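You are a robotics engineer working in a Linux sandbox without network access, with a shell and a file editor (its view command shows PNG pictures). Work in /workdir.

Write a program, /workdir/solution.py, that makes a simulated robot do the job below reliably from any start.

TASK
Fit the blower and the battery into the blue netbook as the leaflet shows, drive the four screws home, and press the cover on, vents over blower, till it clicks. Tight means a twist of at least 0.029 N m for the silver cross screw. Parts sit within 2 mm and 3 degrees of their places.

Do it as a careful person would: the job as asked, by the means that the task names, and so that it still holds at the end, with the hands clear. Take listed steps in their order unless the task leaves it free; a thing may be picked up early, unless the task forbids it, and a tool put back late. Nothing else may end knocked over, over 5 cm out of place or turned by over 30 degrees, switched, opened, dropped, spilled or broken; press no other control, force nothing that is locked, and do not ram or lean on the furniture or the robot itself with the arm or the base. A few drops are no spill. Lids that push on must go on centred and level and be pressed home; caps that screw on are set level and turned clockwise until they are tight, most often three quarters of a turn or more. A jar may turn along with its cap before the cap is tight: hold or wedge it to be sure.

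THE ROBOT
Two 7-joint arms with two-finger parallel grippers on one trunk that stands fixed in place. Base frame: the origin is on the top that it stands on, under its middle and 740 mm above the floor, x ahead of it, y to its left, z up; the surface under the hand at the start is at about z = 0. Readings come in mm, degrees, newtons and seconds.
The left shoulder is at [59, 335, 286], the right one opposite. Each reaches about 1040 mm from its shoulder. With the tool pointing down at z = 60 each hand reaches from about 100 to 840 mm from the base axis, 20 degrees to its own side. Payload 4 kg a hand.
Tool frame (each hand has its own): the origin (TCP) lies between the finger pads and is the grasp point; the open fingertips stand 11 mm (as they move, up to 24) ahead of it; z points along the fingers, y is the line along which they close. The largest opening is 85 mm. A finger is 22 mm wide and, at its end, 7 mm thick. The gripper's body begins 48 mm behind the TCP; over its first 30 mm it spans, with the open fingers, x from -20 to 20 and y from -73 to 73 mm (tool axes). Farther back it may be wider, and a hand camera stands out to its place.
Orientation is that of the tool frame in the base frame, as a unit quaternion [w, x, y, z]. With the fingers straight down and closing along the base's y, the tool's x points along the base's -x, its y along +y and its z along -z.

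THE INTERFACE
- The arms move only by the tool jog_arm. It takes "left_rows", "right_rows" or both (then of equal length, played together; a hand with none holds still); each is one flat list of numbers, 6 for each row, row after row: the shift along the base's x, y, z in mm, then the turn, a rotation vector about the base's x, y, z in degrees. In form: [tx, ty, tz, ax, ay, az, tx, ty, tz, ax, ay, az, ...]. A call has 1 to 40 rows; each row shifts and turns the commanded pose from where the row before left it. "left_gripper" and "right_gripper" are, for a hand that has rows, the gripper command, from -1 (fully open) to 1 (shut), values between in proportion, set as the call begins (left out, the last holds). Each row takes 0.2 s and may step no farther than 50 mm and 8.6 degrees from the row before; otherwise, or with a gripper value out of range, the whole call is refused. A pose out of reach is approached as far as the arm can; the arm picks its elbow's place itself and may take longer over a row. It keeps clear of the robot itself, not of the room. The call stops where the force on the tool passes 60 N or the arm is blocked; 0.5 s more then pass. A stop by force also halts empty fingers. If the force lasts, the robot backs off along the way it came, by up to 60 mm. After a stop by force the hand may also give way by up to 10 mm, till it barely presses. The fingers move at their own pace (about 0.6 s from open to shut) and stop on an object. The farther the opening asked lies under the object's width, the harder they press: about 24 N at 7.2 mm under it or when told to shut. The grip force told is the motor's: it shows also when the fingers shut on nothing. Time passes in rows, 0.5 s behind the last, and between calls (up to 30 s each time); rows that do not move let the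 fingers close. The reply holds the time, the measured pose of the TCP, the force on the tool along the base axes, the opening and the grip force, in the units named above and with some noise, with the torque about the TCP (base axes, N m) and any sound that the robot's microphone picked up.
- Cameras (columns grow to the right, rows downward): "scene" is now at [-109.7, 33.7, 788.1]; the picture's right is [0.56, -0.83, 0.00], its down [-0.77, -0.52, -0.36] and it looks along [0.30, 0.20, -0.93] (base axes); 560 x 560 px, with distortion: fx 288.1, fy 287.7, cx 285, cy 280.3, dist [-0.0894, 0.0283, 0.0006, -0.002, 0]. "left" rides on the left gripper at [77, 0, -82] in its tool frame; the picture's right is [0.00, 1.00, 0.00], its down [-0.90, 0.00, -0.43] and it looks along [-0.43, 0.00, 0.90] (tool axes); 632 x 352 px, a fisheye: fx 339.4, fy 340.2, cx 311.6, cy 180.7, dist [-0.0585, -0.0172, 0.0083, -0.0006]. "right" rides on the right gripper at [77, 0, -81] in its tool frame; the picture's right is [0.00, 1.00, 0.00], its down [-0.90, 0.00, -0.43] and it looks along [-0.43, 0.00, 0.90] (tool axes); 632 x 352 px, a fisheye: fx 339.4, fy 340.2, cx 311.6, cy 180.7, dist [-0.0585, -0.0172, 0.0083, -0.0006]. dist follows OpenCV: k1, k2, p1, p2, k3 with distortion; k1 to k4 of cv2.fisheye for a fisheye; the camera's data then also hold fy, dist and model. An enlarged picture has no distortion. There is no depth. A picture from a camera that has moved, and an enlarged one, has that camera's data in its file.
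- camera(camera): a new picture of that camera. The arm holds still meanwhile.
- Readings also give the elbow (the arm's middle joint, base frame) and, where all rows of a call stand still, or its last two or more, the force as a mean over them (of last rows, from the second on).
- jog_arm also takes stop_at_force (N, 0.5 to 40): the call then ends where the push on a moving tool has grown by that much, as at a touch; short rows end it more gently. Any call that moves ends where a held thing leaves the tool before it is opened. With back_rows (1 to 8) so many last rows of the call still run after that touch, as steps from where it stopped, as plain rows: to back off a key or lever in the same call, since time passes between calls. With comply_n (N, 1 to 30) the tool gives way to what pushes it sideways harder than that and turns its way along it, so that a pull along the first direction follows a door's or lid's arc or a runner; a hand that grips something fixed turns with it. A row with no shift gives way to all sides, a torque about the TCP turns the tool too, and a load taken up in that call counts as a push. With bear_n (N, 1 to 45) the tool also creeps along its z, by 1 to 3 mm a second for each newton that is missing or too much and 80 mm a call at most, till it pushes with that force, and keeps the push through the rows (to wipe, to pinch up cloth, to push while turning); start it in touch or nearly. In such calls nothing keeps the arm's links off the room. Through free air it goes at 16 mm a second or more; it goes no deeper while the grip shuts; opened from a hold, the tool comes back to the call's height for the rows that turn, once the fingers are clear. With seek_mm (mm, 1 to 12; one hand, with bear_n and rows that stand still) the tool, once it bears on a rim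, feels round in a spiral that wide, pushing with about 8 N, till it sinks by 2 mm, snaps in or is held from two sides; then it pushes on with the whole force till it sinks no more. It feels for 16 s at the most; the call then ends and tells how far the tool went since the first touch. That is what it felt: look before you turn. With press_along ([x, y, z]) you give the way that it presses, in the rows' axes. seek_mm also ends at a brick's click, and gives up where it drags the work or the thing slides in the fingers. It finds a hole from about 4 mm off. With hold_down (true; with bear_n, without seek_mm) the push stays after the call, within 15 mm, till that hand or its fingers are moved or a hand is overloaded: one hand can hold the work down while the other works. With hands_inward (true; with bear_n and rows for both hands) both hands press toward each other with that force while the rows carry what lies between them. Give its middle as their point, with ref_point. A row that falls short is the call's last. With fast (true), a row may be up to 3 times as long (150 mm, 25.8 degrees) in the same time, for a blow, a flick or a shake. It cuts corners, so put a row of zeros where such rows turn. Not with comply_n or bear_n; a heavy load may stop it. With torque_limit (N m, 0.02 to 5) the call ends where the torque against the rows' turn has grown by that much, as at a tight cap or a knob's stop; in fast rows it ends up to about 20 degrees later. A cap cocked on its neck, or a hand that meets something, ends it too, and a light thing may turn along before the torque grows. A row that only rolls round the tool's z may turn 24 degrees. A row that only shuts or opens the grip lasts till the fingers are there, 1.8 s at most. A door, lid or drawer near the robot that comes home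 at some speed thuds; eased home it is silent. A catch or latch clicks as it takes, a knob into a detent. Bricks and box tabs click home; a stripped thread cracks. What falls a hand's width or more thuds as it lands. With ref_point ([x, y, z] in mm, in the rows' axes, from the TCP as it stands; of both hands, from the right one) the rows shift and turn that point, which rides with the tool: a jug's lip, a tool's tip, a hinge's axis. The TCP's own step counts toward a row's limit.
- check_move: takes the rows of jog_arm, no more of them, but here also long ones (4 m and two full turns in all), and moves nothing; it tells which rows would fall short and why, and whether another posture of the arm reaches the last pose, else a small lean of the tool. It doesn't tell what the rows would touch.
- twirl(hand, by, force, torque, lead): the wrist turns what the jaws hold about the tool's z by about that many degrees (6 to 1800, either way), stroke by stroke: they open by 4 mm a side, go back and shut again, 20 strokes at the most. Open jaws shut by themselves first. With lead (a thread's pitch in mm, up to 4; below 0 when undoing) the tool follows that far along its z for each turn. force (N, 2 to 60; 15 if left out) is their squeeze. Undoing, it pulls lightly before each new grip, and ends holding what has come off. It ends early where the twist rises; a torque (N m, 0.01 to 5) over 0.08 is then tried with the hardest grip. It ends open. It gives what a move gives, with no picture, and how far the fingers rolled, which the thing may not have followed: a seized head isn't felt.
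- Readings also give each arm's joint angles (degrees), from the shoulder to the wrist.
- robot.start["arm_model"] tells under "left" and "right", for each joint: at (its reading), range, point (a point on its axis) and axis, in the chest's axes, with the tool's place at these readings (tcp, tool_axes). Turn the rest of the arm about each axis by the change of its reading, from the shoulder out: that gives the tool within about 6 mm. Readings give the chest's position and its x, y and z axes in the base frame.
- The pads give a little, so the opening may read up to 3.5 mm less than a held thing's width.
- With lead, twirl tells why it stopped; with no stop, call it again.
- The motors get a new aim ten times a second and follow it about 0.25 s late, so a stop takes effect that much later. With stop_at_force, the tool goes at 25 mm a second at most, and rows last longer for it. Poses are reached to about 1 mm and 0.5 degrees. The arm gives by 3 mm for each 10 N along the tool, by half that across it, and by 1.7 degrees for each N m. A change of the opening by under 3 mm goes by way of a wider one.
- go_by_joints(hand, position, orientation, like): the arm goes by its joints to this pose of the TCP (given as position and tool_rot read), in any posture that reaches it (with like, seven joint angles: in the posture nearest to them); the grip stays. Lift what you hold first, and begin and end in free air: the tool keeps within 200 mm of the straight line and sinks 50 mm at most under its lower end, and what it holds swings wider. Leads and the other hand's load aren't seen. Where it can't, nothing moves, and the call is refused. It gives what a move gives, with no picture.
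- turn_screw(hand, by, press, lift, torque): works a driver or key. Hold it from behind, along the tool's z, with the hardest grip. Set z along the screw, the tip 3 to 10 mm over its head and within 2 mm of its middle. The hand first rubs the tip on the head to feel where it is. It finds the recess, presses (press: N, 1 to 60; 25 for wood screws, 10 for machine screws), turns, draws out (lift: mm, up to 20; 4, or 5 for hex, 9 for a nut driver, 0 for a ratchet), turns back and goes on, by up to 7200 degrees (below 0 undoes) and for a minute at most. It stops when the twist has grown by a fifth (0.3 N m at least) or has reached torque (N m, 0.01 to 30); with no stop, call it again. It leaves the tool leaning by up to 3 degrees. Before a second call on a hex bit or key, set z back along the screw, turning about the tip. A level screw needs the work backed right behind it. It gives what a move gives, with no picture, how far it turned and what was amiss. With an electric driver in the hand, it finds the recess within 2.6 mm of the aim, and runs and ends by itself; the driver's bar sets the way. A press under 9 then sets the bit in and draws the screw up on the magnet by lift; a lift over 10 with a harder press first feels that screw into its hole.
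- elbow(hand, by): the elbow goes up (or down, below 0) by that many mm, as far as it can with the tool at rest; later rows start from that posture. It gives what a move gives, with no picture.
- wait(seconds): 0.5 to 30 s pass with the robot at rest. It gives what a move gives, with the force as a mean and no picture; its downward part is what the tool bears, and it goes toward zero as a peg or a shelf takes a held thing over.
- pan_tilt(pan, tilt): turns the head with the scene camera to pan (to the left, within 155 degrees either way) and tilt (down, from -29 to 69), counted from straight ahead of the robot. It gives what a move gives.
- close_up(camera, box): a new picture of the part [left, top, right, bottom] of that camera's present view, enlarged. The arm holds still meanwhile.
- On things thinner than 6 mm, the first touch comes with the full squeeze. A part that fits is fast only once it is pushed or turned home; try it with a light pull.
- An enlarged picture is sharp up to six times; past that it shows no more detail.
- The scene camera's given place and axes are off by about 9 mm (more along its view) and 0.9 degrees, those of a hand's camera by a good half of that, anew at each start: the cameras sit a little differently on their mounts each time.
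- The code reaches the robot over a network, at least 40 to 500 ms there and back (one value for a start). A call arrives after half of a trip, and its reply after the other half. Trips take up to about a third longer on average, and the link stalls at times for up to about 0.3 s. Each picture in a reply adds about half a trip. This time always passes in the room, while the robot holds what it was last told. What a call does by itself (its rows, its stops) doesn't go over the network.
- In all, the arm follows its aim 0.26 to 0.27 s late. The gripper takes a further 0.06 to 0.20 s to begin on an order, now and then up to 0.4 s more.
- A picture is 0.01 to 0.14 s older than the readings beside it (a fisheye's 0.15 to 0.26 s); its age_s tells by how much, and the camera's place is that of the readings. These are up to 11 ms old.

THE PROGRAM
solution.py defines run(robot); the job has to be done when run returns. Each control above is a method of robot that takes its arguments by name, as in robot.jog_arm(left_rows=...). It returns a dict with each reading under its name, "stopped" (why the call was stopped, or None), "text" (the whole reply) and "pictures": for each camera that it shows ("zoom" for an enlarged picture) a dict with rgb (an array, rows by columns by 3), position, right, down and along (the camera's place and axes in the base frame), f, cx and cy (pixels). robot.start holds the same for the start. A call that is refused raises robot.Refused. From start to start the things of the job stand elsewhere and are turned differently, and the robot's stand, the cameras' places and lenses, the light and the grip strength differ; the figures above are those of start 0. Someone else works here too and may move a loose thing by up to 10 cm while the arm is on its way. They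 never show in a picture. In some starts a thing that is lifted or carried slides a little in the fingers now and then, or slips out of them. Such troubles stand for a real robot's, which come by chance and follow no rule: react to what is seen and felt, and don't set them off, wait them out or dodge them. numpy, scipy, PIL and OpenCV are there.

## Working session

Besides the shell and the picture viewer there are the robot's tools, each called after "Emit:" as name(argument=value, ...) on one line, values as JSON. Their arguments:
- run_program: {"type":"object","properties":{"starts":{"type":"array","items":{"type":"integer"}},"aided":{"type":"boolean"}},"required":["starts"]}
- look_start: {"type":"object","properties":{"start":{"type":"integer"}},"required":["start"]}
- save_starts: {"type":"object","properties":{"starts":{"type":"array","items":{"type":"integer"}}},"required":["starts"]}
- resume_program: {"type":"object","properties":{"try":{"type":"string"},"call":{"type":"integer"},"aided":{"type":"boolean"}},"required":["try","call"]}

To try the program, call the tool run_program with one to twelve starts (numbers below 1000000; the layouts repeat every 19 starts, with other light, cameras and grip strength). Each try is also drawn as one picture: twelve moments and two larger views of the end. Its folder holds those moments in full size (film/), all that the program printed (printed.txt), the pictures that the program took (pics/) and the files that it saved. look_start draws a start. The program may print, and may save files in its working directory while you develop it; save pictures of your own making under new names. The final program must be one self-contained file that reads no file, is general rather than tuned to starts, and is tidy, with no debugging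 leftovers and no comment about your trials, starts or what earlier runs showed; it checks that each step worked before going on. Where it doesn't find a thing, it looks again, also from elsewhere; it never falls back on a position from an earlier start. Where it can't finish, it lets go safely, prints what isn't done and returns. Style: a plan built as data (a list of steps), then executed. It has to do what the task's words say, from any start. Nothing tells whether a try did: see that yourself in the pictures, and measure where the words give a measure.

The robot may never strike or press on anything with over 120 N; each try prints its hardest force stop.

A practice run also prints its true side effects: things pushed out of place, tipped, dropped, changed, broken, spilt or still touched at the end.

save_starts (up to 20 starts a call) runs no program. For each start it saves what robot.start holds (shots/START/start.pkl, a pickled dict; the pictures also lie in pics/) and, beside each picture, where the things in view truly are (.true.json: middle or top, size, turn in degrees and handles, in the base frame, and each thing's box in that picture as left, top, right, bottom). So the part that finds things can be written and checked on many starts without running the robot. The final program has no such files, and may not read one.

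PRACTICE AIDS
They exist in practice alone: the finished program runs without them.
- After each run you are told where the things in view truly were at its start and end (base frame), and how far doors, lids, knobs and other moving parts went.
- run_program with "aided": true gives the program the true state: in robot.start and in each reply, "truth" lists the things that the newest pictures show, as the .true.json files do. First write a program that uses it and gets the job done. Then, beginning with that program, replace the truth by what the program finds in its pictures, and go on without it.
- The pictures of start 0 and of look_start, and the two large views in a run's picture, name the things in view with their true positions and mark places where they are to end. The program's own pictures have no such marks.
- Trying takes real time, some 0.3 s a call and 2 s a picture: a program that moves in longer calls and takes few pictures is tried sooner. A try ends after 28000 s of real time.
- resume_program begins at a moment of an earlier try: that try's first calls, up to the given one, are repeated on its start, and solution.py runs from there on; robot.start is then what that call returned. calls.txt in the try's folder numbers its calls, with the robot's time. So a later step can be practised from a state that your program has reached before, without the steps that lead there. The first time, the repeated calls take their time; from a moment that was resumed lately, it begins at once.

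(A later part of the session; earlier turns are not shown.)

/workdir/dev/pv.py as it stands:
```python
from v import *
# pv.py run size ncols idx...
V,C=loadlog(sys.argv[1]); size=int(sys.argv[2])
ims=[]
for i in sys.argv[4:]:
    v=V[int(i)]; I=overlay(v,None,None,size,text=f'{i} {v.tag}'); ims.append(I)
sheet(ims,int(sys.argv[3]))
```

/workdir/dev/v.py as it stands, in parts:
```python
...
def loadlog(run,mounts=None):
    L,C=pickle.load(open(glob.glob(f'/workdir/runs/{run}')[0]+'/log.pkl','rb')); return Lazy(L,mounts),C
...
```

```bash
cd /workdir; grep -n "STEP\|TROUBLE" runs/045_start104/trace.txt | cut -c1-120 | head -20; awk '/STEP .* drive the screw/{p=1} p' runs/045_start104/trace.txt | grep -v "measure DRIVER" | cut -c1-190 | sed -n 1,190p
```

```text
1:[0 p0 t0] STEP 0 look at the table | screws [] {}
28:[99 p48 t169] STEP 1 bring the netbook within reach | screws [('ST', 130.3, -159.7, 0.0), ('ST', 349.2, -266.5, 0.0),
33:[99 p48 t169] STEP 2 fit the blower | screws [('ST', 130.3, -159.7, 0.0), ('ST', 349.2, -266.5, 0.0), ('ST', 293.9, -
58:[127 p52 t234] STEP 3 fit the battery | screws [('ST', 130.3, -159.7, 0.0), ('ST', 349.2, -266.5, 0.0), ('ST', 293.9,
82:[154 p56 t289] STEP 4 stand a screw in hole 1 | screws [('ST', 130.3, -159.7, 0.0), ('ST', 347.8, -265.5, 0.0), ('ST'
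100:[185 p61 t348] STEP 5 stand a screw in hole 2 | screws [('ST', 347.8, -265.5, 0.0), ('ST', 292.8, -289.9, 0.0), ('ST
118:[217 p66 t402] STEP 6 stand a screw in hole 3 | screws [('ST', 292.8, -289.9, 0.0), ('ST', 214.7, -437.3, 0.0)] {0: 
136:[248 p71 t456] STEP 7 stand a screw in hole 4 | screws [('ST', 214.7, -437.3, 0.0)] {0: 27.0, 1: 27.0, 2: 27.0}
154:[281 p76 t522] STEP 8 drive the screw in hole 1 home | screws [] {0: 27.0, 1: 27.0, 2: 27.0, 3: 27.0}
242:[428 p98 t837] STEP 9 drive the screw in hole 2 home | screws [] {0: 22.4, 1: 27.0, 2: 27.0, 3: 27.0}
356:[624 p126 t1220] TROUBLE Trouble("the screw doesn't get tight") at drive_screw
357:[624 p126 t1220] STEP 10 raise the hand clear and empty it | screws [] {0: 22.4, 1: 23.9, 2: 27.0, 3: 27.0}
367:[644 p129 t1263] STEP 11 drive the screw in hole 2 home | screws [] {0: 22.4, 1: 23.9, 2: 27.0, 3: 27.0}
385:[665 p132 t1301] TROUBLE Trouble('the held thing slipped out of the fingers') at command < _cmded < hop < travel < a
386:[665 p132 t1301] STEP 12 raise the hand clear and empty it | screws [] {0: 22.4, 1: 23.9, 2: 27.0, 3: 27.0}
387:[665 p132 t1301] STEP 13 pick up the fallen screwdriver | screws [] {0: 22.4, 1: 23.9, 2: 27.0, 3: 27.0}
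392:[668 p133 t1305] TROUBLE OutOfReach('the screwdriver is out of reach') at move_aside < pick < retrieve_driver
393:[668 p133 t1305] STEP 14 raise the hand clear and empty it | screws [] {0: 22.4, 1: 23.9, 2: 27.0, 3: 27.0}
395:[670 p133 t1310] STEP 15 pick up the fallen screwdriver | screws [] {0: 22.4, 1: 23.9, 2: 27.0, 3: 27.0}
400:[673 p134 t1312] TROUBLE OutOfReach('the screwdriver is out of reach') at move_aside < pick < retrieve_driver
[281 p76 t522] STEP 8 drive the screw in hole 1 home | screws [] {0: 27.0, 1: 27.0, 2: 27.0, 3: 27.0}
[284 p77 t526]   screw_heads -> [Head([224.0, 108.1, 15.0] 0.90 0.93)]
[284 p77 t526]   best_grasp screwdriver -> Grasp(right [0.0, 0.0, 106.0, 90.0, 0.0] [-1.0, 20.0, 0.0, 125.0, -0.0, 34.0, -89.0] 5)
[284 p77 t526]   driving right [224.6, 107.9, 22.0, 0.0, 0.0] -> Driving(Stance([224.6, 107.9, 128.0, -75.0, 0.0] [69.0, 33.0, 0.0, 97.0, 0.0, 50.0, 36.0] 34) 180)
[284 p77 t526]   best_grasp screwdriver -> None
[284 p77 t526]   best_grasp screwdriver -> Grasp(right [0.0, 0.0, 106.0, 90.0, 0.0] [-1.0, 20.0, 0.0, 125.0, -0.0, 34.0, -89.0] 5)
[290 p78 t539]   search FOOT [p77] -> Fit([382.9, -334.0, 0.0, -1.2, 0.0] 0.83 1.00)
[290 p78 t539]   best_grasp screwdriver -> Grasp(right [0.0, 0.0, 106.0, 90.0, 0.0] [-1.0, 20.0, 0.0, 125.0, -0.0, 34.0, -89.0] 4)
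[291 p78 t541]   jog {'right_gripper': 0.17370892018779338} [381.7, -331.5, 182.0, -90.1, 170.2] j3,7 [2.0, -71.0] open 34.8 [-0.9, 0.5, -0.2] [0.0, 0.03, 0.03] 
[294 p79 t544]   fit_lying FOOT [p77 p78] -> Fit([382.9, -333.9, 0.0, -0.6, 0.0] 0.84 1.00)
[294 p79 t544]   measure FOOT [p78] -> Fit([382.9, -333.9, 0.0, -0.6, 0.0] 0.80 1.00)
[296 p79 t550]   lower_fingers DRIVER_STANDS [382.9, -333.9, 112.0, -90.0, 180.0] -> True
[297 p79 t552]   jog {'right_gripper': 1.0} [382.8, -334.4, 111.6, -90.2, 179.8] j3,7 [0.0, -89.0] open 21.7 [-0.7, 0.4, 1.0] [-0.02, -0.02, -0.03] 
[298 p79 t553]   jog {'right_gripper': 0.17370892018779338} [382.7, -334.4, 111.5, -90.2, 179.8] j3,7 [0.0, -89.0] open 35.8 [-0.3, 0.3, 0.1] [-0.02, 0.01, 0.01] 
[300 p79 t556]   jog {'right_gripper': 1.0} [382.8, -334.4, 111.5, -85.9, 179.9] j3,7 [-1.0, -85.0] open 21.2 [0.4, -0.2, 0.0] [0.02, 0.01, 0.0] 
[300 p79 t556]   hold screwdriver [-0.7, -0.0, 105.5, -85.9, 179.9] -> None
[301 p79 t558]   take screwdriver -> True
[301 p79 t558]   driving right [224.6, 107.9, 22.0, 0.0, 0.0] -> Driving(Stance([224.4, 108.4, 127.5, -85.9, 0.1] [69.0, 33.0, 0.0, 97.0, 0.0, 50.0, 25.0] 35) 180)
[307 p80 t569]   measure NETBOOK [p79] -> Fit([283.9, 1.2, 0.0, -90.0, 0.0] 0.95 0.32)
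[311 p81 t574]   hold screwdriver [-1.9, -0.5, 105.5, -85.9, 179.2] -> None
[315 p81 t586]   feel [278.8, 84.7, 10.0, 180.0, 0.0] 12.92 -> -2.40
[315 p81 t586]   hold screwdriver [-1.9, -0.5, 103.1, -85.9, 179.2] -> None
[318 p82 t589]   hold screwdriver [0.0, -0.3, 103.1, -85.9, 179.6] -> None
[321 p83 t592]   hold screwdriver [-0.1, -0.3, 103.1, -85.9, 179.7] -> None
[321 p83 t592]   screw_heads -> [Head([224.3, 108.6, 15.0] 0.84 0.39)]
[323 p83 t600]   jog {'bear_n': 6, 'torque_limit': 0.07, 'comply_n': 2} [224.6, 107.6, 23.4, 0.0, 0.2] j3,7 [42.0, -127.0] open 20.9 [-0.8, -1.8, 4.6] [-0.18, 0.08, 0.02] 
[327 p84 t608]   hold screwdriver [-0.5, -0.4, 103.1, -85.9, 179.8] -> None
[327 p84 t608]   screw_heads -> [Head([224.0, 108.3, 14.4] 0.84 0.42)]
[329 p84 t616]   jog {'bear_n': 6, 'torque_limit': 0.07, 'comply_n': 2} [224.6, 108.1, 22.9, 0.1, 0.1] j3,7 [41.0, -129.0] open 20.9 [-0.6, -1.9, 5.2] [-0.12, 0.13, -0.02] 
[333 p85 t624]   hold screwdriver [0.0, -0.2, 103.1, -85.9, 179.6] -> None
[333 p85 t624]   screw_heads -> [Head([224.0, 108.5, 13.9] 0.82 0.44)]
[335 p85 t632]   jog {'bear_n': 6, 'torque_limit': 0.07, 'comply_n': 2} [224.5, 107.5, 22.5, 0.0, 0.4] j3,7 [39.0, -130.0] open 20.9 [-0.7, -1.4, 4.5] [-0.15, 0.02, -0.02] 
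[339 p86 t639]   hold screwdriver [-0.3, -0.6, 103.1, -85.9, 179.6] -> None
[339 p86 t639]   screw_heads -> [Head([223.9, 108.6, 13.5] 0.85 0.40)]
[341 p86 t647]   jog {'bear_n': 6, 'torque_limit': 0.07, 'comply_n': 2} [225.0, 107.7, 21.9, 0.1, 0.5] j3,7 [38.0, -131.0] open 20.9 [1.4, -0.6, 4.2] [-0.12, -0.09, -0.01] 
[345 p87 t655]   hold screwdriver [-0.3, -0.5, 103.1, -85.9, 179.7] -> None
[345 p87 t655]   screw_heads -> [Head([224.2, 108.5, 12.9] 0.85 0.40)]
[347 p87 t663]   jog {'bear_n': 6, 'torque_limit': 0.07, 'comply_n': 2} [224.8, 107.9, 21.2, 0.1, 0.1] j3,7 [37.0, -131.0] open 20.9 [-0.8, -1.5, 4.5] [-0.09, 0.07, -0.03] 
[351 p88 t670]   hold screwdriver [-0.9, -0.4, 103.1, -85.9, 179.7] -> None
[351 p88 t670]   screw_heads -> [Head([224.1, 108.2, 12.2] 0.84 0.43)]
[354 p88 t679]   jog {'bear_n': 6, 'torque_limit': 0.07, 'comply_n': 2} [224.6, 108.2, 21.0, 0.1, 0.1] j3,7 [36.0, -132.0] open 20.9 [-0.3, -0.7, 5.0] [-0.04, 0.15, -0.02] 
[358 p89 t687]   hold screwdriver [-0.9, -0.5, 103.1, -85.9, 179.6] -> None
[358 p89 t687]   screw_heads -> [Head([224.1, 108.4, 12.0] 0.80 0.41)]
[359 p89 t695]    TRUE silver cross screw [224.0, 108.0, 18.0] 9.0 0 
[360 p89 t695]   jog {'bear_n': 6, 'torque_limit': 0.07, 'comply_n': 2} [224.7, 108.7, 20.6, -0.0, 0.5] j3,7 [34.0, -133.0] open 20.9 [-0.3, -1.9, 5.8] [-0.14, 0.05, 0.02] 
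[364 p90 t703]   hold screwdriver [-1.0, -0.5, 103.1, -85.9, 179.6] -> None
[364 p90 t703]   screw_heads -> [Head([224.0, 108.5, 11.6] 0.82 0.43)]
[366 p90 t711]   jog {'bear_n': 6, 'torque_limit': 0.07, 'comply_n': 2} [224.9, 108.5, 20.4, -0.0, 0.1] j3,7 [33.0, -134.0] open 20.9 [0.3, -1.8, 7.1] [-0.14, -0.07, 0.01] 
[370 p91 t718]   hold screwdriver [-0.8, -0.3, 103.1, -85.9, 179.7] -> None
[370 p91 t718]   screw_heads -> [Head([224.1, 108.5, 11.4] 0.84 0.40)]
[372 p91 t726]   jog {'bear_n': 6, 'torque_limit': 0.07, 'comply_n': 2} [224.7, 108.0, 17.8, 0.1, 0.2] j3,7 [32.0, -134.0] open 20.9 [0.0, -2.9, 7.7] [-0.15, 0.01, 0.03] 
[380 p92 t740]   hold screwdriver [-3.0, -0.9, 103.1, -85.9, 178.4] -> None
[384 p92 t753]   feel [278.8, 84.7, 10.0, 180.0, 0.0] 13.52 -> -2.61
[384 p92 t753]   hold screwdriver [-2.9, -0.8, 100.5, -85.9, 178.4] -> None
[387 p93 t755]   hold screwdriver [-0.8, -0.6, 100.5, -85.9, 179.6] -> None
[390 p94 t758]   hold screwdriver [-1.1, -0.4, 100.5, -85.9, 179.5] -> None
[390 p94 t758]   screw_heads -> [Head([224.0, 108.7, 11.4] 0.85 0.36)]
[392 p94 t766]   jog {'bear_n': 6, 'torque_limit': 0.07, 'comply_n': 2} [224.9, 108.4, 20.2, 0.2, 0.4] j3,7 [32.0, -135.0] open 20.9 [-0.7, -0.9, 4.9] [-0.1, -0.05, -0.03] 
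[398 p95 t778]   hold screwdriver [-1.1, -0.4, 100.5, -85.9, 179.6] -> None
[398 p95 t778]   screw_heads -> [Head([223.9, 108.9, 11.2] 0.85 0.38)]
[400 p95 t785]   jog {'bear_n': 6, 'torque_limit': 0.07, 'comply_n': 2} [224.6, 108.2, 20.0, 0.3, 0.1] j3,7 [31.0, -135.0] open 20.9 [-0.7, -1.1, 3.9] [-0.1, 0.05, -0.03] 
[406 p96 t796]   hold screwdriver [-1.0, -0.4, 100.5, -85.9, 179.6] -> None
[406 p96 t796]   screw_heads -> [Head([224.1, 108.6, 11.0] 0.86 0.42)]
[408 p96 t804]   jog {'bear_n': 6, 'torque_limit': 0.07, 'comply_n': 2} [224.7, 108.2, 19.4, -0.2, 0.1] j3,7 [31.0, -135.0] open 20.9 [-1.6, -1.9, 5.4] [-0.1, 0.03, -0.02] 
[414 p97 t816]   hold screwdriver [-0.6, -0.3, 100.5, -85.9, 179.7] -> None
[414 p97 t816]   screw_heads -> [Head([224.0, 109.0, 10.4] 0.86 0.43)]
[416 p97 t820]   jog {'bear_n': 6, 'torque_limit': 0.07, 'comply_n': 2} [224.4, 109.3, 19.3, 146.9, 0.8] j3,7 [-9.0, -14.0] open 20.9 [-0.4, 0.6, 0.2] [0.01, 0.09, 0.01] stopped in row 8 (ri
[422 p98 t827]   hold screwdriver [-1.3, -0.3, 100.5, -85.9, 179.5] -> None
[422 p98 t827]   screw_heads -> [Head([224.2, 108.9, 10.3] 0.86 0.51)]
[424 p98 t832]   jog {'bear_n': 6, 'torque_limit': 0.07, 'comply_n': 2} [224.3, 108.7, 19.4, 141.4, 0.8] j3,7 [-8.0, -18.0] open 20.9 [-0.3, 0.0, 0.7] [0.03, 0.01, 0.02] stopped in row 10 (r
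[428 p98 t837] STEP 9 drive the screw in hole 2 home | screws [] {0: 22.4, 1: 27.0, 2: 27.0, 3: 27.0}
[428 p98 t837]   best_grasp screwdriver -> Grasp(right [0.0, 0.0, 106.0, 105.0, 0.0] [-1.0, 20.0, 0.0, 125.0, -0.0, 34.0, -74.0] 36)
[428 p98 t837]   driving right [267.0, 61.4, 22.0, 0.0, 0.0] -> Driving(Stance([267.0, 61.4, 128.0, -90.0, 0.0] [62.0, 30.0, 0.0, 102.0, 0.0, 48.0, 28.0] 36) 180)
[428 p98 t837]   best_grasp screwdriver -> None
[428 p98 t837]   driving right [267.0, 61.4, 22.0, 0.0, 0.0] -> Driving(Stance([266.9, 61.8, 122.5, -85.9, 0.5] [62.0, 30.0, 0.0, 103.0, -0.0, 46.0, 32.0] 36) 180)
[428 p98 t837]   driving right [267.0, 61.4, 22.0, 0.0, 0.0] -> Driving(Stance([266.9, 61.8, 122.5, -85.9, 0.5] [62.0, 30.0, 0.0, 103.0, -0.0, 46.0, 32.0] 36) 180)
[433 p99 t845]   measure NETBOOK [p98] -> Fit([284.0, 1.7, 0.0, -90.0, 0.0] 0.96 0.42)
[437 p100 t849]   hold screwdriver [-1.3, -0.6, 100.5, -85.9, 179.4] -> None
[440 p100 t860]   feel [279.0, 48.5, 10.0, 180.0, 0.0] 14.19 -> -0.01
[440 p100 t860]   hold screwdriver [-1.3, -0.6, 100.5, -85.9, 179.4] -> None
[443 p101 t862]   hold screwdriver [-0.7, -0.4, 100.5, -85.9, 179.7] -> None
[446 p102 t865]   hold screwdriver [-1.5, -0.6, 100.5, -85.9, 179.3] -> None
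[446 p102 t865]   screw_heads -> [Head([267.3, 62.0, 15.0] 0.79 0.73)]
[448 p102 t873]   jog {'bear_n': 6, 'torque_limit': 0.07, 'comply_n': 2} [268.1, 61.8, 23.5, 0.2, 0.3] j3,7 [44.0, -120.0] open 20.9 [0.4, -0.5, 5.2] [-0.09, -0.02, -0.01] 
[452 p103 t881]   hold screwdriver [-0.3, -0.6, 100.5, -85.9, 179.6] -> None
[452 p103 t881]   screw_heads -> [Head([267.1, 62.4, 14.5] 0.67 0.38)]
[455 p103 t890]   jog {'bear_n': 6, 'torque_limit': 0.07, 'comply_n': 2} [267.9, 60.4, 24.4, 0.3, 0.5] j3,7 [41.0, -121.0] open 20.9 [0.6, -1.6, 4.5] [-0.15, -0.02, -0.03] 
[459 p104 t898]   hold screwdriver [-0.3, -0.5, 100.5, -85.9, 179.6] -> None
[459 p104 t898]   screw_heads -> [Head([267.1, 62.3, 15.0] 0.80 0.42)]
[461 p104 t906]   jog {'bear_n': 6, 'torque_limit': 0.07, 'comply_n': 2} [268.2, 60.4, 23.9, -0.0, 0.2] j3,7 [40.0, -122.0] open 20.9 [-1.1, -1.2, 4.8] [-0.21, 0.06, 0.02] 
[465 p105 t914]   hold screwdriver [-0.5, -0.6, 100.5, -85.9, 179.6] -> None
[465 p105 t914]   screw_heads -> [Head([267.0, 62.4, 14.9] 0.81 0.47)]
[467 p105 t921]   jog {'bear_n': 6, 'torque_limit': 0.07, 'comply_n': 2} [268.1, 60.8, 23.7, 0.2, 0.4] j3,7 [39.0, -122.0] open 20.9 [0.1, -1.6, 6.1] [-0.15, 0.01, 0.03] 
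[471 p106 t929]   hold screwdriver [-0.2, -0.5, 100.5, -85.9, 179.6] -> None
[471 p106 t929]   screw_heads -> [Head([266.9, 62.7, 14.7] 0.81 0.45)]
[473 p106 t937]   jog {'bear_n': 6, 'torque_limit': 0.07, 'comply_n': 2} [267.9, 60.5, 23.2, 0.2, 0.7] j3,7 [38.0, -123.0] open 20.9 [0.4, -1.0, 7.0] [-0.18, -0.03, 0.05] 
[477 p107 t944]   hold screwdriver [-0.3, -0.2, 100.5, -85.9, 179.7] -> None
[477 p107 t944]   screw_heads -> [Head([267.2, 62.2, 14.2] 0.83 0.49)]
[479 p107 t952]   jog {'bear_n': 6, 'torque_limit': 0.07, 'comply_n': 2} [267.6, 60.6, 23.0, 0.0, 0.9] j3,7 [37.0, -124.0] open 20.9 [-0.4, -1.8, 4.3] [-0.11, 0.03, 0.0] 
[483 p108 t960]   hold screwdriver [-0.5, -0.4, 100.5, -85.9, 179.6] -> None
[483 p108 t960]   screw_heads -> [Head([267.3, 62.4, 14.0] 0.83 0.49)]
[484 p108 t968]    TRUE silver cross screw [267.0, 62.0, 18.0] -170.0 0 
[485 p108 t968]   jog {'bear_n': 6, 'torque_limit': 0.07, 'comply_n': 2} [267.8, 61.3, 22.7, 0.3, 0.6] j3,7 [37.0, -124.0] open 20.9 [0.4, -2.0, 8.0] [-0.21, 0.07, 0.02] 
[489 p109 t976]   hold screwdriver [-0.1, -0.3, 100.5, -85.9, 179.6] -> None
[489 p109 t976]   screw_heads -> [Head([267.1, 62.8, 13.7] 0.84 0.47)]
[491 p109 t984]   jog {'bear_n': 6, 'torque_limit': 0.07, 'comply_n': 2} [267.8, 60.6, 22.3, 0.3, 0.8] j3,7 [36.0, -124.0] open 20.9 [0.8, -2.5, 7.8] [-0.26, -0.02, -0.02] 
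[495 p110 t991]   hold screwdriver [-0.2, -0.4, 100.5, -85.9, 179.6] -> None
[495 p110 t991]   screw_heads -> [Head([267.3, 62.6, 13.3] 0.84 0.48)]
[497 p110 t999]   jog {'bear_n': 6, 'torque_limit': 0.07, 'comply_n': 2} [267.9, 61.0, 21.8, 0.0, 0.7] j3,7 [36.0, -124.0] open 20.9 [0.4, -2.1, 6.4] [-0.2, -0.01, 0.0] 
[501 p111 t1007]   hold screwdriver [0.4, -0.3, 100.5, -85.9, 179.4] -> None
[501 p111 t1007]   screw_heads -> [Head([267.4, 62.9, 12.8] 0.84 0.50)]
[503 p111 t1015]   jog {'bear_n': 6, 'torque_limit': 0.07, 'comply_n': 2} [267.9, 60.3, 21.6, -0.2, 0.5] j3,7 [36.0, -124.0] open 20.9 [0.0, -1.7, 5.8] [-0.18, -0.13, -0.01] 
[507 p112 t1022]   hold screwdriver [-0.2, -0.7, 100.5, -85.9, 179.5] -> None
[507 p112 t1022]   screw_heads -> [Head([267.1, 62.6, 12.6] 0.85 0.46)]
[509 p112 t1030]   jog {'bear_n': 6, 'torque_limit': 0.07, 'comply_n': 2} [268.1, 60.8, 21.1, 0.2, 0.9] j3,7 [34.0, -126.0] open 20.9 [0.3, -2.0, 7.4] [-0.17, 0.11, 0.01] 
[513 p113 t1038]   hold screwdriver [0.6, -0.4, 100.5, -85.9, 179.2] -> None
[513 p113 t1038]   screw_heads -> [Head([267.2, 62.9, 12.1] 0.85 0.42)]
[515 p113 t1046]   jog {'bear_n': 6, 'torque_limit': 0.07, 'comply_n': 2} [268.0, 60.3, 20.7, 0.0, 0.7] j3,7 [33.0, -126.0] open 20.9 [-0.1, -2.1, 7.0] [-0.16, 0.02, 0.01] 
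[519 p114 t1054]   hold screwdriver [0.1, -0.9, 100.5, -85.9, 179.3] -> None
[519 p114 t1054]   screw_heads -> [Head([267.0, 62.8, 11.7] 0.85 0.41)]
[521 p114 t1059]   jog {'bear_n': 6, 'torque_limit': 0.07, 'comply_n': 2} [268.5, 62.9, 20.7, 91.6, 0.3] j3,7 [8.0, -51.0] open 20.9 [0.2, -0.1, 0.5] [0.02, 0.01, 0.02] stopped in row 15 (ri
[527 p115 t1068]   hold screwdriver [-0.2, -0.5, 100.5, -85.9, 179.5] -> None
[527 p115 t1068]   screw_heads -> [Head([267.2, 62.9, 11.7] 0.85 0.48)]
[530 p115 t1073]   jog {'bear_n': 6, 'torque_limit': 0.07, 'comply_n': 2} [267.1, 62.8, 20.9, 176.8, 0.2] j3,7 [-15.0, 19.0] open 20.9 [-0.2, 0.9, -1.0] [0.04, 0.02, 0.01] stopped in row 5 (
[536 p116 t1080]   hold screwdriver [-0.1, -0.9, 100.5, -85.9, 179.4] -> None
[536 p116 t1080]   screw_heads -> [Head([266.9, 62.8, 11.9] 0.85 0.42)]
[538 p116 t1084]   jog {'bear_n': 6, 'torque_limit': 0.07, 'comply_n': 2} [267.0, 63.0, 20.8, 168.3, 0.5] j3,7 [-13.0, 12.0] open 20.9 [-0.4, 0.3, 0.5] [0.02, 0.04, 0.01] stopped in row 6 (r
[544 p117 t1091]   hold screwdriver [-0.4, -0.6, 100.5, -85.9, 179.5] -> None
[544 p117 t1091]   screw_heads -> [Head([267.2, 62.6, 11.8] 0.82 0.44)]
[546 p117 t1095]   jog {'bear_n': 6, 'torque_limit': 0.07, 'comply_n': 2} [267.2, 62.8, 20.8, 161.9, 0.2] j3,7 [-12.0, 6.0] open 20.9 [0.0, 0.6, 0.4] [0.01, 0.02, 0.02] stopped in row 7 (rig
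[552 p118 t1102]   hold screwdriver [0.0, -0.8, 100.5, -85.9, 179.3] -> None
[552 p118 t1102]   screw_heads -> [Head([267.0, 62.8, 11.8] 0.83 0.49)]
[554 p118 t1106]   jog {'bear_n': 6, 'torque_limit': 0.07, 'comply_n': 2} [267.0, 63.4, 20.7, 154.4, 0.6] j3,7 [-10.0, 0.0] open 20.9 [-0.3, 0.3, 0.2] [-0.01, 0.04, 0.01] stopped in row 8 (r
[560 p119 t1114]   hold screwdriver [0.4, -0.5, 100.5, -85.9, 179.3] -> None
[560 p119 t1114]   screw_heads -> [Head([267.2, 62.7, 11.7] 0.83 0.55)]
[562 p119 t1118]   jog {'bear_n': 6, 'torque_limit': 0.07, 'comply_n': 2} [267.7, 63.3, 21.1, 147.5, 0.3] j3,7 [-8.0, -6.0] open 20.9 [0.8, -0.5, -0.3] [0.01, -0.02, -0.02] stopped in row 9 
[568 p120 t1126]   hold screwdriver [0.4, -0.5, 100.5, -85.9, 179.3] -> None
[568 p120 t1126]   screw_heads -> [Head([267.3, 62.7, 12.1] 0.85 0.66)]
[570 p120 t1130]   jog {'bear_n': 6, 'torque_limit': 0.07, 'comply_n': 2} [267.9, 63.6, 21.0, 139.4, 0.4] j3,7 [-6.0, -13.0] open 20.9 [-0.6, 0.7, 0.1] [0.05, 0.02, -0.01] stopped in row 10 
[576 p121 t1138]   hold screwdriver [0.9, -0.7, 100.5, -85.9, 179.0] -> None
[576 p121 t1138]   screw_heads -> [Head([267.1, 63.0, 12.0] 0.84 0.71)]
[578 p121 t1143]   jog {'bear_n': 6, 'torque_limit': 0.07, 'comply_n': 2} [267.8, 63.7, 21.4, 133.3, 0.4] j3,7 [-5.0, -18.0] open 20.9 [0.1, -0.3, 1.2] [-0.03, 0.04, 0.02] stopped in row 11 
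[584 p122 t1151]   hold screwdriver [0.4, -0.6, 100.5, -85.9, 179.2] -> None
[584 p122 t1151]   screw_heads -> [Head([267.2, 62.8, 12.4] 0.84 0.76)]
[586 p122 t1155]   jog {'bear_n': 6, 'torque_limit': 0.07, 'comply_n': 2} [268.0, 63.2, 21.1, 125.5, 0.2] j3,7 [-3.0, -24.0] open 21.4 [0.5, 1.0, 0.5] [0.02, -0.05, 0.02] stopped in row 12 (
[593 p123 t1165]   hold screwdriver [0.7, -0.4, 100.5, -85.9, 179.1] -> None
[593 p123 t1165]   screw_heads -> [Head([267.4, 63.0, 12.1] 0.85 0.74)]
[595 p123 t1170]   jog {'bear_n': 6, 'torque_limit': 0.07, 'comply_n': 2} [268.5, 63.1, 20.9, 117.0, 0.6] j3,7 [-1.0, -31.0] open 21.4 [0.0, -1.0, 1.0] [-0.02, 0.06, -0.01] stopped in row 13
[601 p124 t1179]   hold screwdriver [1.1, -0.3, 100.5, -85.9, 178.9] -> None
[601 p124 t1179]   screw_heads -> [Head([267.1, 62.9, 11.9] 0.85 0.71)]
[603 p124 t1184]   jog {'bear_n': 6, 'torque_limit': 0.07, 'comply_n': 2} [268.7, 63.1, 20.9, 111.6, 0.6] j3,7 [-0.0, -36.0] open 21.4 [1.6, 0.1, 1.5] [-0.02, -0.02, -0.01] stopped in row 13
[609 p125 t1192]   hold screwdriver [0.7, -0.8, 100.5, -85.9, 179.0] -> None
[609 p125 t1192]   screw_heads -> [Head([267.0, 63.0, 11.9] 0.85 0.67)]
[612 p125 t1198]   jog {'bear_n': 6, 'torque_limit': 0.07, 'comply_n': 2} [268.1, 63.1, 20.9, 105.3, 0.6] j3,7 [1.0, -41.0] open 21.4 [0.6, -0.1, 1.4] [0.02, -0.04, 0.0] stopped in row 14 (r
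[618 p126 t1207]   hold screwdriver [0.9, -0.3, 100.5, -85.9, 179.0] -> None
[618 p126 t1207]   screw_heads -> [Head([267.4, 62.6, 11.9] 0.83 0.62)]
[620 p126 t1213]   jog {'bear_n': 6, 'torque_limit': 0.07, 'comply_n': 2} [268.5, 62.8, 20.9, 98.8, 0.1] j3,7 [3.0, -46.0] open 21.4 [0.5, 0.0, -0.7] [-0.03, -0.01, 0.0] stopped in row 15 (r
[624 p126 t1220] TROUBLE Trouble("the screw doesn't get tight") at drive_screw
[624 p126 t1220] STEP 10 raise the hand clear and empty it | screws [] {0: 22.4, 1: 23.9, 2: 27.0, 3: 27.0}
[628 p127 t1226]   search FOOT [p126] -> Fit([383.0, -333.5, 0.0, 0.0, 0.0] 0.91 1.00)
[631 p128 t1236]   hold screwdriver [1.1, 0.1, 100.5, -85.9, 179.0] -> None
[633 p128 t1244]   feel [383.0, -333.5, 6.0, 0.0, 0.0] 42 -> 14.50
[634 p128 t1250]   jog {'bear_n': 5, 'seek_mm': 4, 'press_along': [0, 0, -1]} [383.3, -336.2, 7.3, 0.2, 0.8] j3,7 [2.0, -81.0] open 21.4 [-1.1, -0.5, 0.8] [-0.01, 0.01, -0.01] stopped in row
[634 p128 t1250]   hold screwdriver [-1.7, 0.1, 100.5, -85.9, 179.0] -> None
[639 p128 t1257]   feel [383.0, -333.5, 6.0, 0.0, 0.0] 5.00 -> 1.61
[640 p128 t1258]   jog {'right_gripper': 0.2863849765258216} [383.2, -336.4, 108.1, -85.7, 178.8] j3,7 [2.0, -80.0] open 30.8 [0.6, 0.3, 0.3] [-0.03, 0.0, 0.02] 
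[644 p129 t1263]   search FOOT [p128] -> Fit([382.6, -335.2, 0.0, -0.2, 0.0] 0.83 1.00)
[644 p129 t1263] STEP 11 drive the screw in hole 2 home | screws [] {0: 22.4, 1: 23.9, 2: 27.0, 3: 27.0}
[649 p130 t1271]   screw_heads -> [Head([267.4, 62.0, 11.9] 0.89 0.84)]
[649 p130 t1271]   best_grasp screwdriver -> Grasp(right [0.0, 0.0, 106.0, 180.0, 0.0] [-1.0, 20.0, 0.0, 125.0, -0.0, 34.0, 1.0] 5)
[649 p130 t1271]   driving right [267.2, 61.9, 22.0, 0.0, 0.0] -> Driving(Stance([267.2, 61.9, 128.0, -90.0, 0.0] [62.0, 30.0, 0.0, 102.0, 0.0, 48.0, 28.0] 36) 180)
[649 p130 t1271]   best_grasp screwdriver -> None
[649 p130 t1271]   best_grasp screwdriver -> Grasp(right [0.0, 0.0, 106.0, 180.0, 0.0] [-1.0, 20.0, 0.0, 125.0, -0.0, 34.0, 1.0] 5)
[655 p131 t1282]   search FOOT [p130] -> Fit([382.7, -335.3, 0.0, 1.0, 0.0] 0.80 1.00)
[655 p131 t1282]   best_grasp screwdriver -> Grasp(right [0.0, 0.0, 106.0, 180.0, 0.0] [-1.0, 20.0, 0.0, 125.0, -0.0, 34.0, 1.0] 4)
[656 p131 t1284]   jog {'right_gripper': 0.17370892018779338} [380.8, -336.0, 182.0, 0.2, 170.1] j3,7 [0.0, 1.0] open 34.6 [-1.3, -0.3, -0.5] [0.0, -0.03, 0.02] 
[659 p132 t1287]   fit_lying FOOT [p130 p131] -> Fit([382.7, -335.3, 0.0, -0.9, 0.0] 0.81 1.00)
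[659 p132 t1287]   measure FOOT [p131] -> Fit([382.7, -335.3, 0.0, -0.9, 0.0] 0.76 1.00)
[661 p132 t1293]   lower_fingers DRIVER_STANDS [382.7, -335.3, 112.0, 0.2, 180.0] -> True
[662 p132 t1295]   jog {'right_gripper': 1.0} [383.1, -335.5, 111.9, 0.3, 179.7] j3,7 [0.0, 1.0] open 21.5 [0.5, 0.3, -0.1] [-0.02, 0.02, -0.01] 
[662 p132 t1295]   hold screwdriver [-0.2, -0.0, 105.9, 0.2, 179.7] -> None
[663 p132 t1296]   take screwdriver -> True
[663 p132 t1296]   driving right [267.2, 61.9, 22.0, 0.0, 0.0] -> Driving(Stance([266.6, 62.0, 127.9, -59.8, 0.3] [62.0, 30.0, 0.0, 102.0, 0.0, 47.0, 58.0] 36) 180)
[665 p132 t1301]    !! go_by_joints heard: thud
[665 p132 t1301]    !! go_by_joints stopped (right hand): the held thing left the tool; the commanded pose is now the measured one
[665 p132 t1301] TROUBLE Trouble('the held thing slipped out of the fingers') at command < _cmded < hop < travel < approach < drive_screw
[665 p132 t1301] STEP 12 raise the hand clear and empty it | screws [] {0: 22.4, 1: 23.9, 2: 27.0, 3: 27.0}
[665 p132 t1301] STEP 13 pick up the fallen screwdriver | screws [] {0: 22.4, 1: 23.9, 2: 27.0, 3: 27.0}
[665 p132 t1301]   best_grasp screwdriver -> None
[668 p133 t1305]   fallen_driver -> Fit([408.8, -127.7, 2.0, 89.9, 0.0] 0.73 1.00)
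```

```bash
cd /workdir/dev; python3 pv.py 045_start101 420 4 104 105 106 116 119 122 163 165 67 78 79 143
```

```text
(no output)
```

View /tmp/a.png

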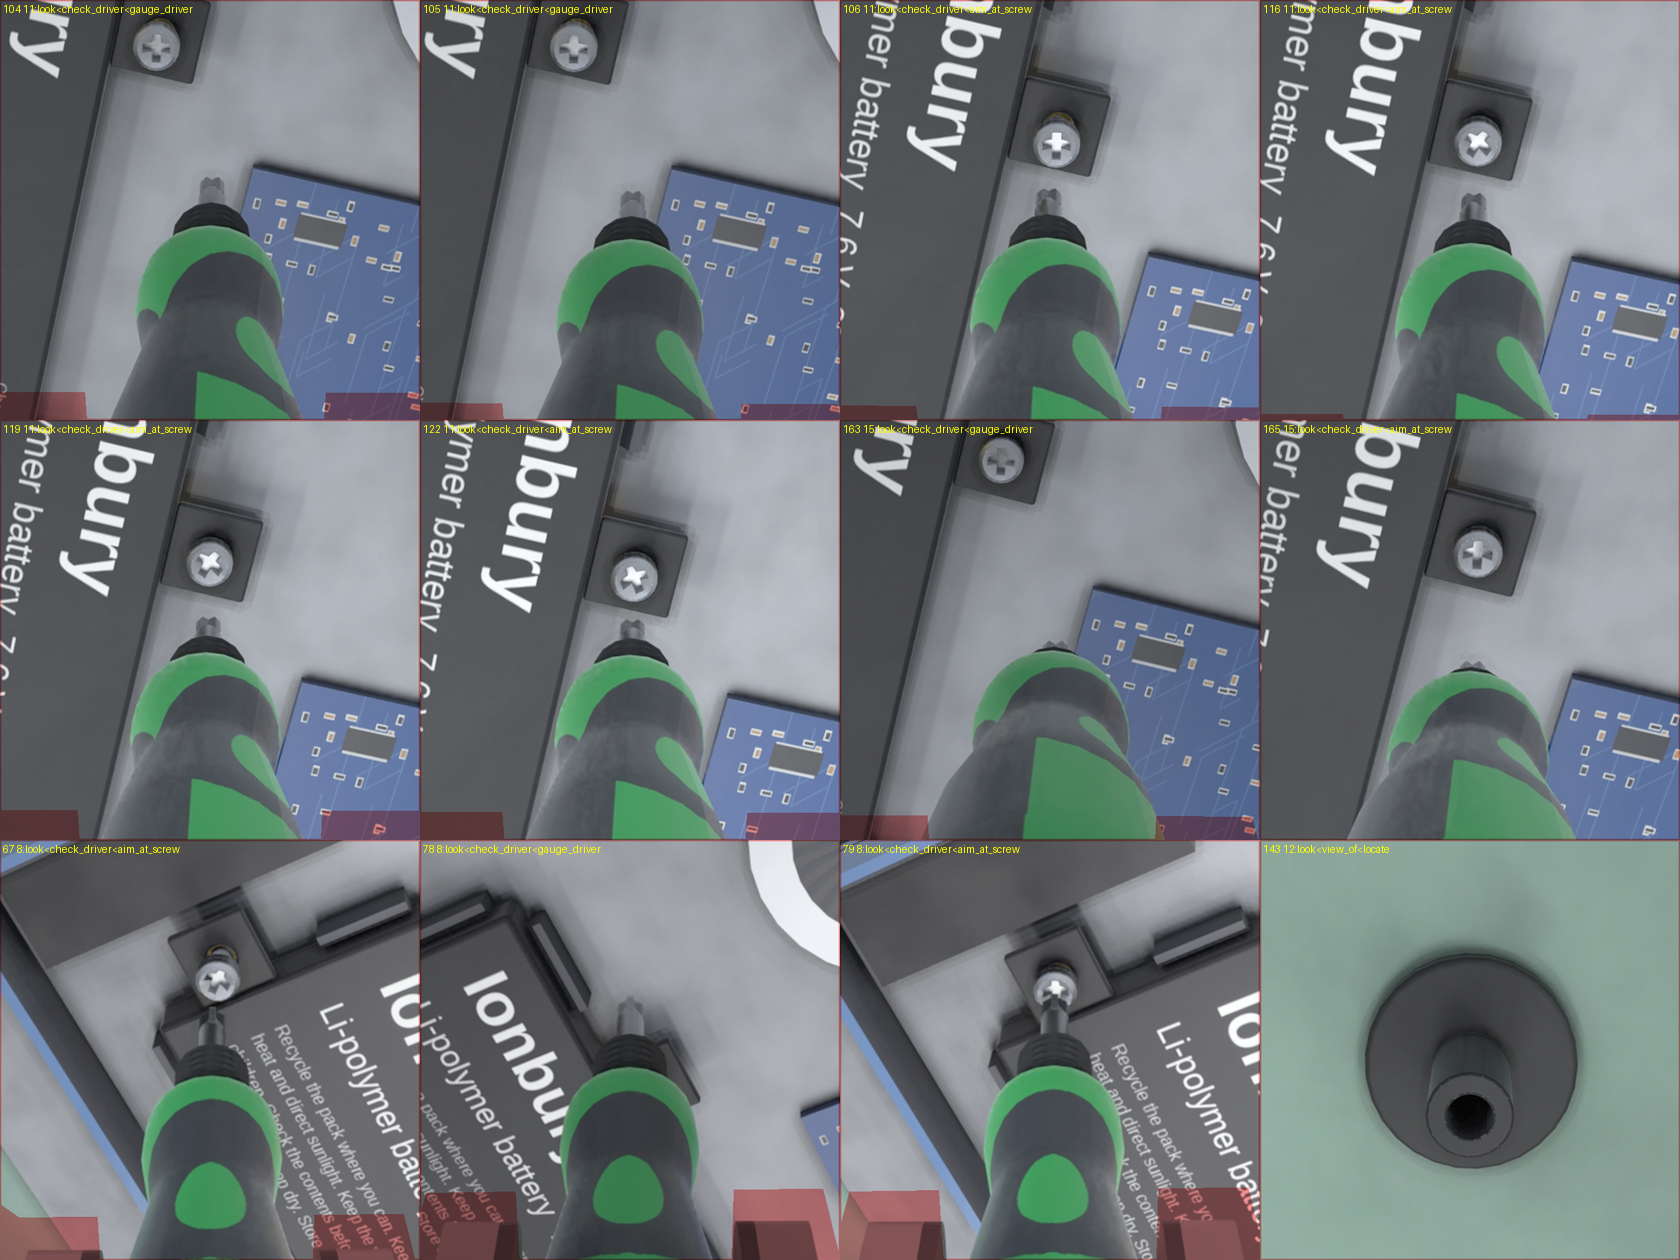

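```bash
cd /workdir/dev; python3 pv.py 045_start101 400 4 216 217 218 219 220 242 243 169 && cp /tmp/a.png /tmp/b.png; python3 pv.py 045_start104 500 3 132 133 131; python3 - <<'E'
from v import *
for run in ('045_start101','045_start111','045_start110'):
    V,C=loadlog(run)
    for i,c in enumerate(C):
        if c[3]=='1' and c[0]=='jog_arm':
            side=[k for k in c[1] if 'rows' in k][0].split('_')[0]
            print(run,i,c[0],{k:(np.shape(v),np.ravel(v)[:3]) if 'rows' in k else v for k,v in c[1].items()},c[2][side+'_position'],c[2][side+'_contact_force'],c[2]['stopped'])
E
```

```text
045_start101 61 jog_arm {'right_rows': ((6,), array([0., 0., 0.])), 'right_gripper': 1.0} [220.0, 240.3, 256.1] [0.6, 0.6, -0.3] None
045_start101 63 jog_arm {'right_rows': ((9, 6), array([ 0.  ,  0.  , -2.78])), 'stop_at_force': 4} [314.2, 291.7, 41.4] [-0.2, -0.4, -0.5] None
045_start101 64 jog_arm {'right_rows': ((20, 6), array([1.2, 0. , 0. ])), 'stop_at_force': 30} [333.7, 293.8, 42.7] [-6.6, -0.3, 2.3] None
045_start101 65 jog_arm {'right_rows': ((2, 6), array([-2., -0., -0.]))} [333.0, 292.8, 42.5] [-2.1, 0.4, 0.8] None
045_start111 62 jog_arm {'right_rows': ((6,), array([0., 0., 0.])), 'right_gripper': 1.0} [235.5, 288.2, 255.3] [1.1, -0.6, -0.7] None
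045_start111 64 jog_arm {'right_rows': ((9, 6), array([ 0.  ,  0.  , -2.78])), 'stop_at_force': 4} [314.4, 342.5, 41.3] [0.2, -0.1, -0.6] None
045_start111 65 jog_arm {'right_rows': ((20, 6), array([ 1.2, -0. ,  0. ])), 'stop_at_force': 30} [333.5, 341.5, 42.0] [-4.5, 1.3, 1.8] None
045_start111 66 jog_arm {'right_rows': ((2, 6), array([-2.,  0., -0.]))} [333.3, 341.6, 41.8] [-3.5, -1.5, 2.3] None
045_start110 79 jog_arm {'left_rows': ((6,), array([0., 0., 0.])), 'left_gripper': 1.0} [149.4, 497.9, 132.8] [-0.1, 0.4, 0.3] None
045_start110 82 jog_arm {'left_rows': ((9, 6), array([ 0.  ,  0.  , -2.78])), 'stop_at_force': 4} [314.3, 442.7, 41.6] [0.4, 0.4, 0.1] None
045_start110 83 jog_arm {'left_rows': ((20, 6), array([ 1.2, -0. ,  0. ])), 'stop_at_force': 30} [334.9, 440.6, 42.2] [-5.8, 0.3, 1.7] None
045_start110 84 jog_arm {'left_rows': ((2, 6), array([-2.,  0., -0.]))} [334.5, 440.5, 42.7] [-1.9, -1.1, -0.8] None
```

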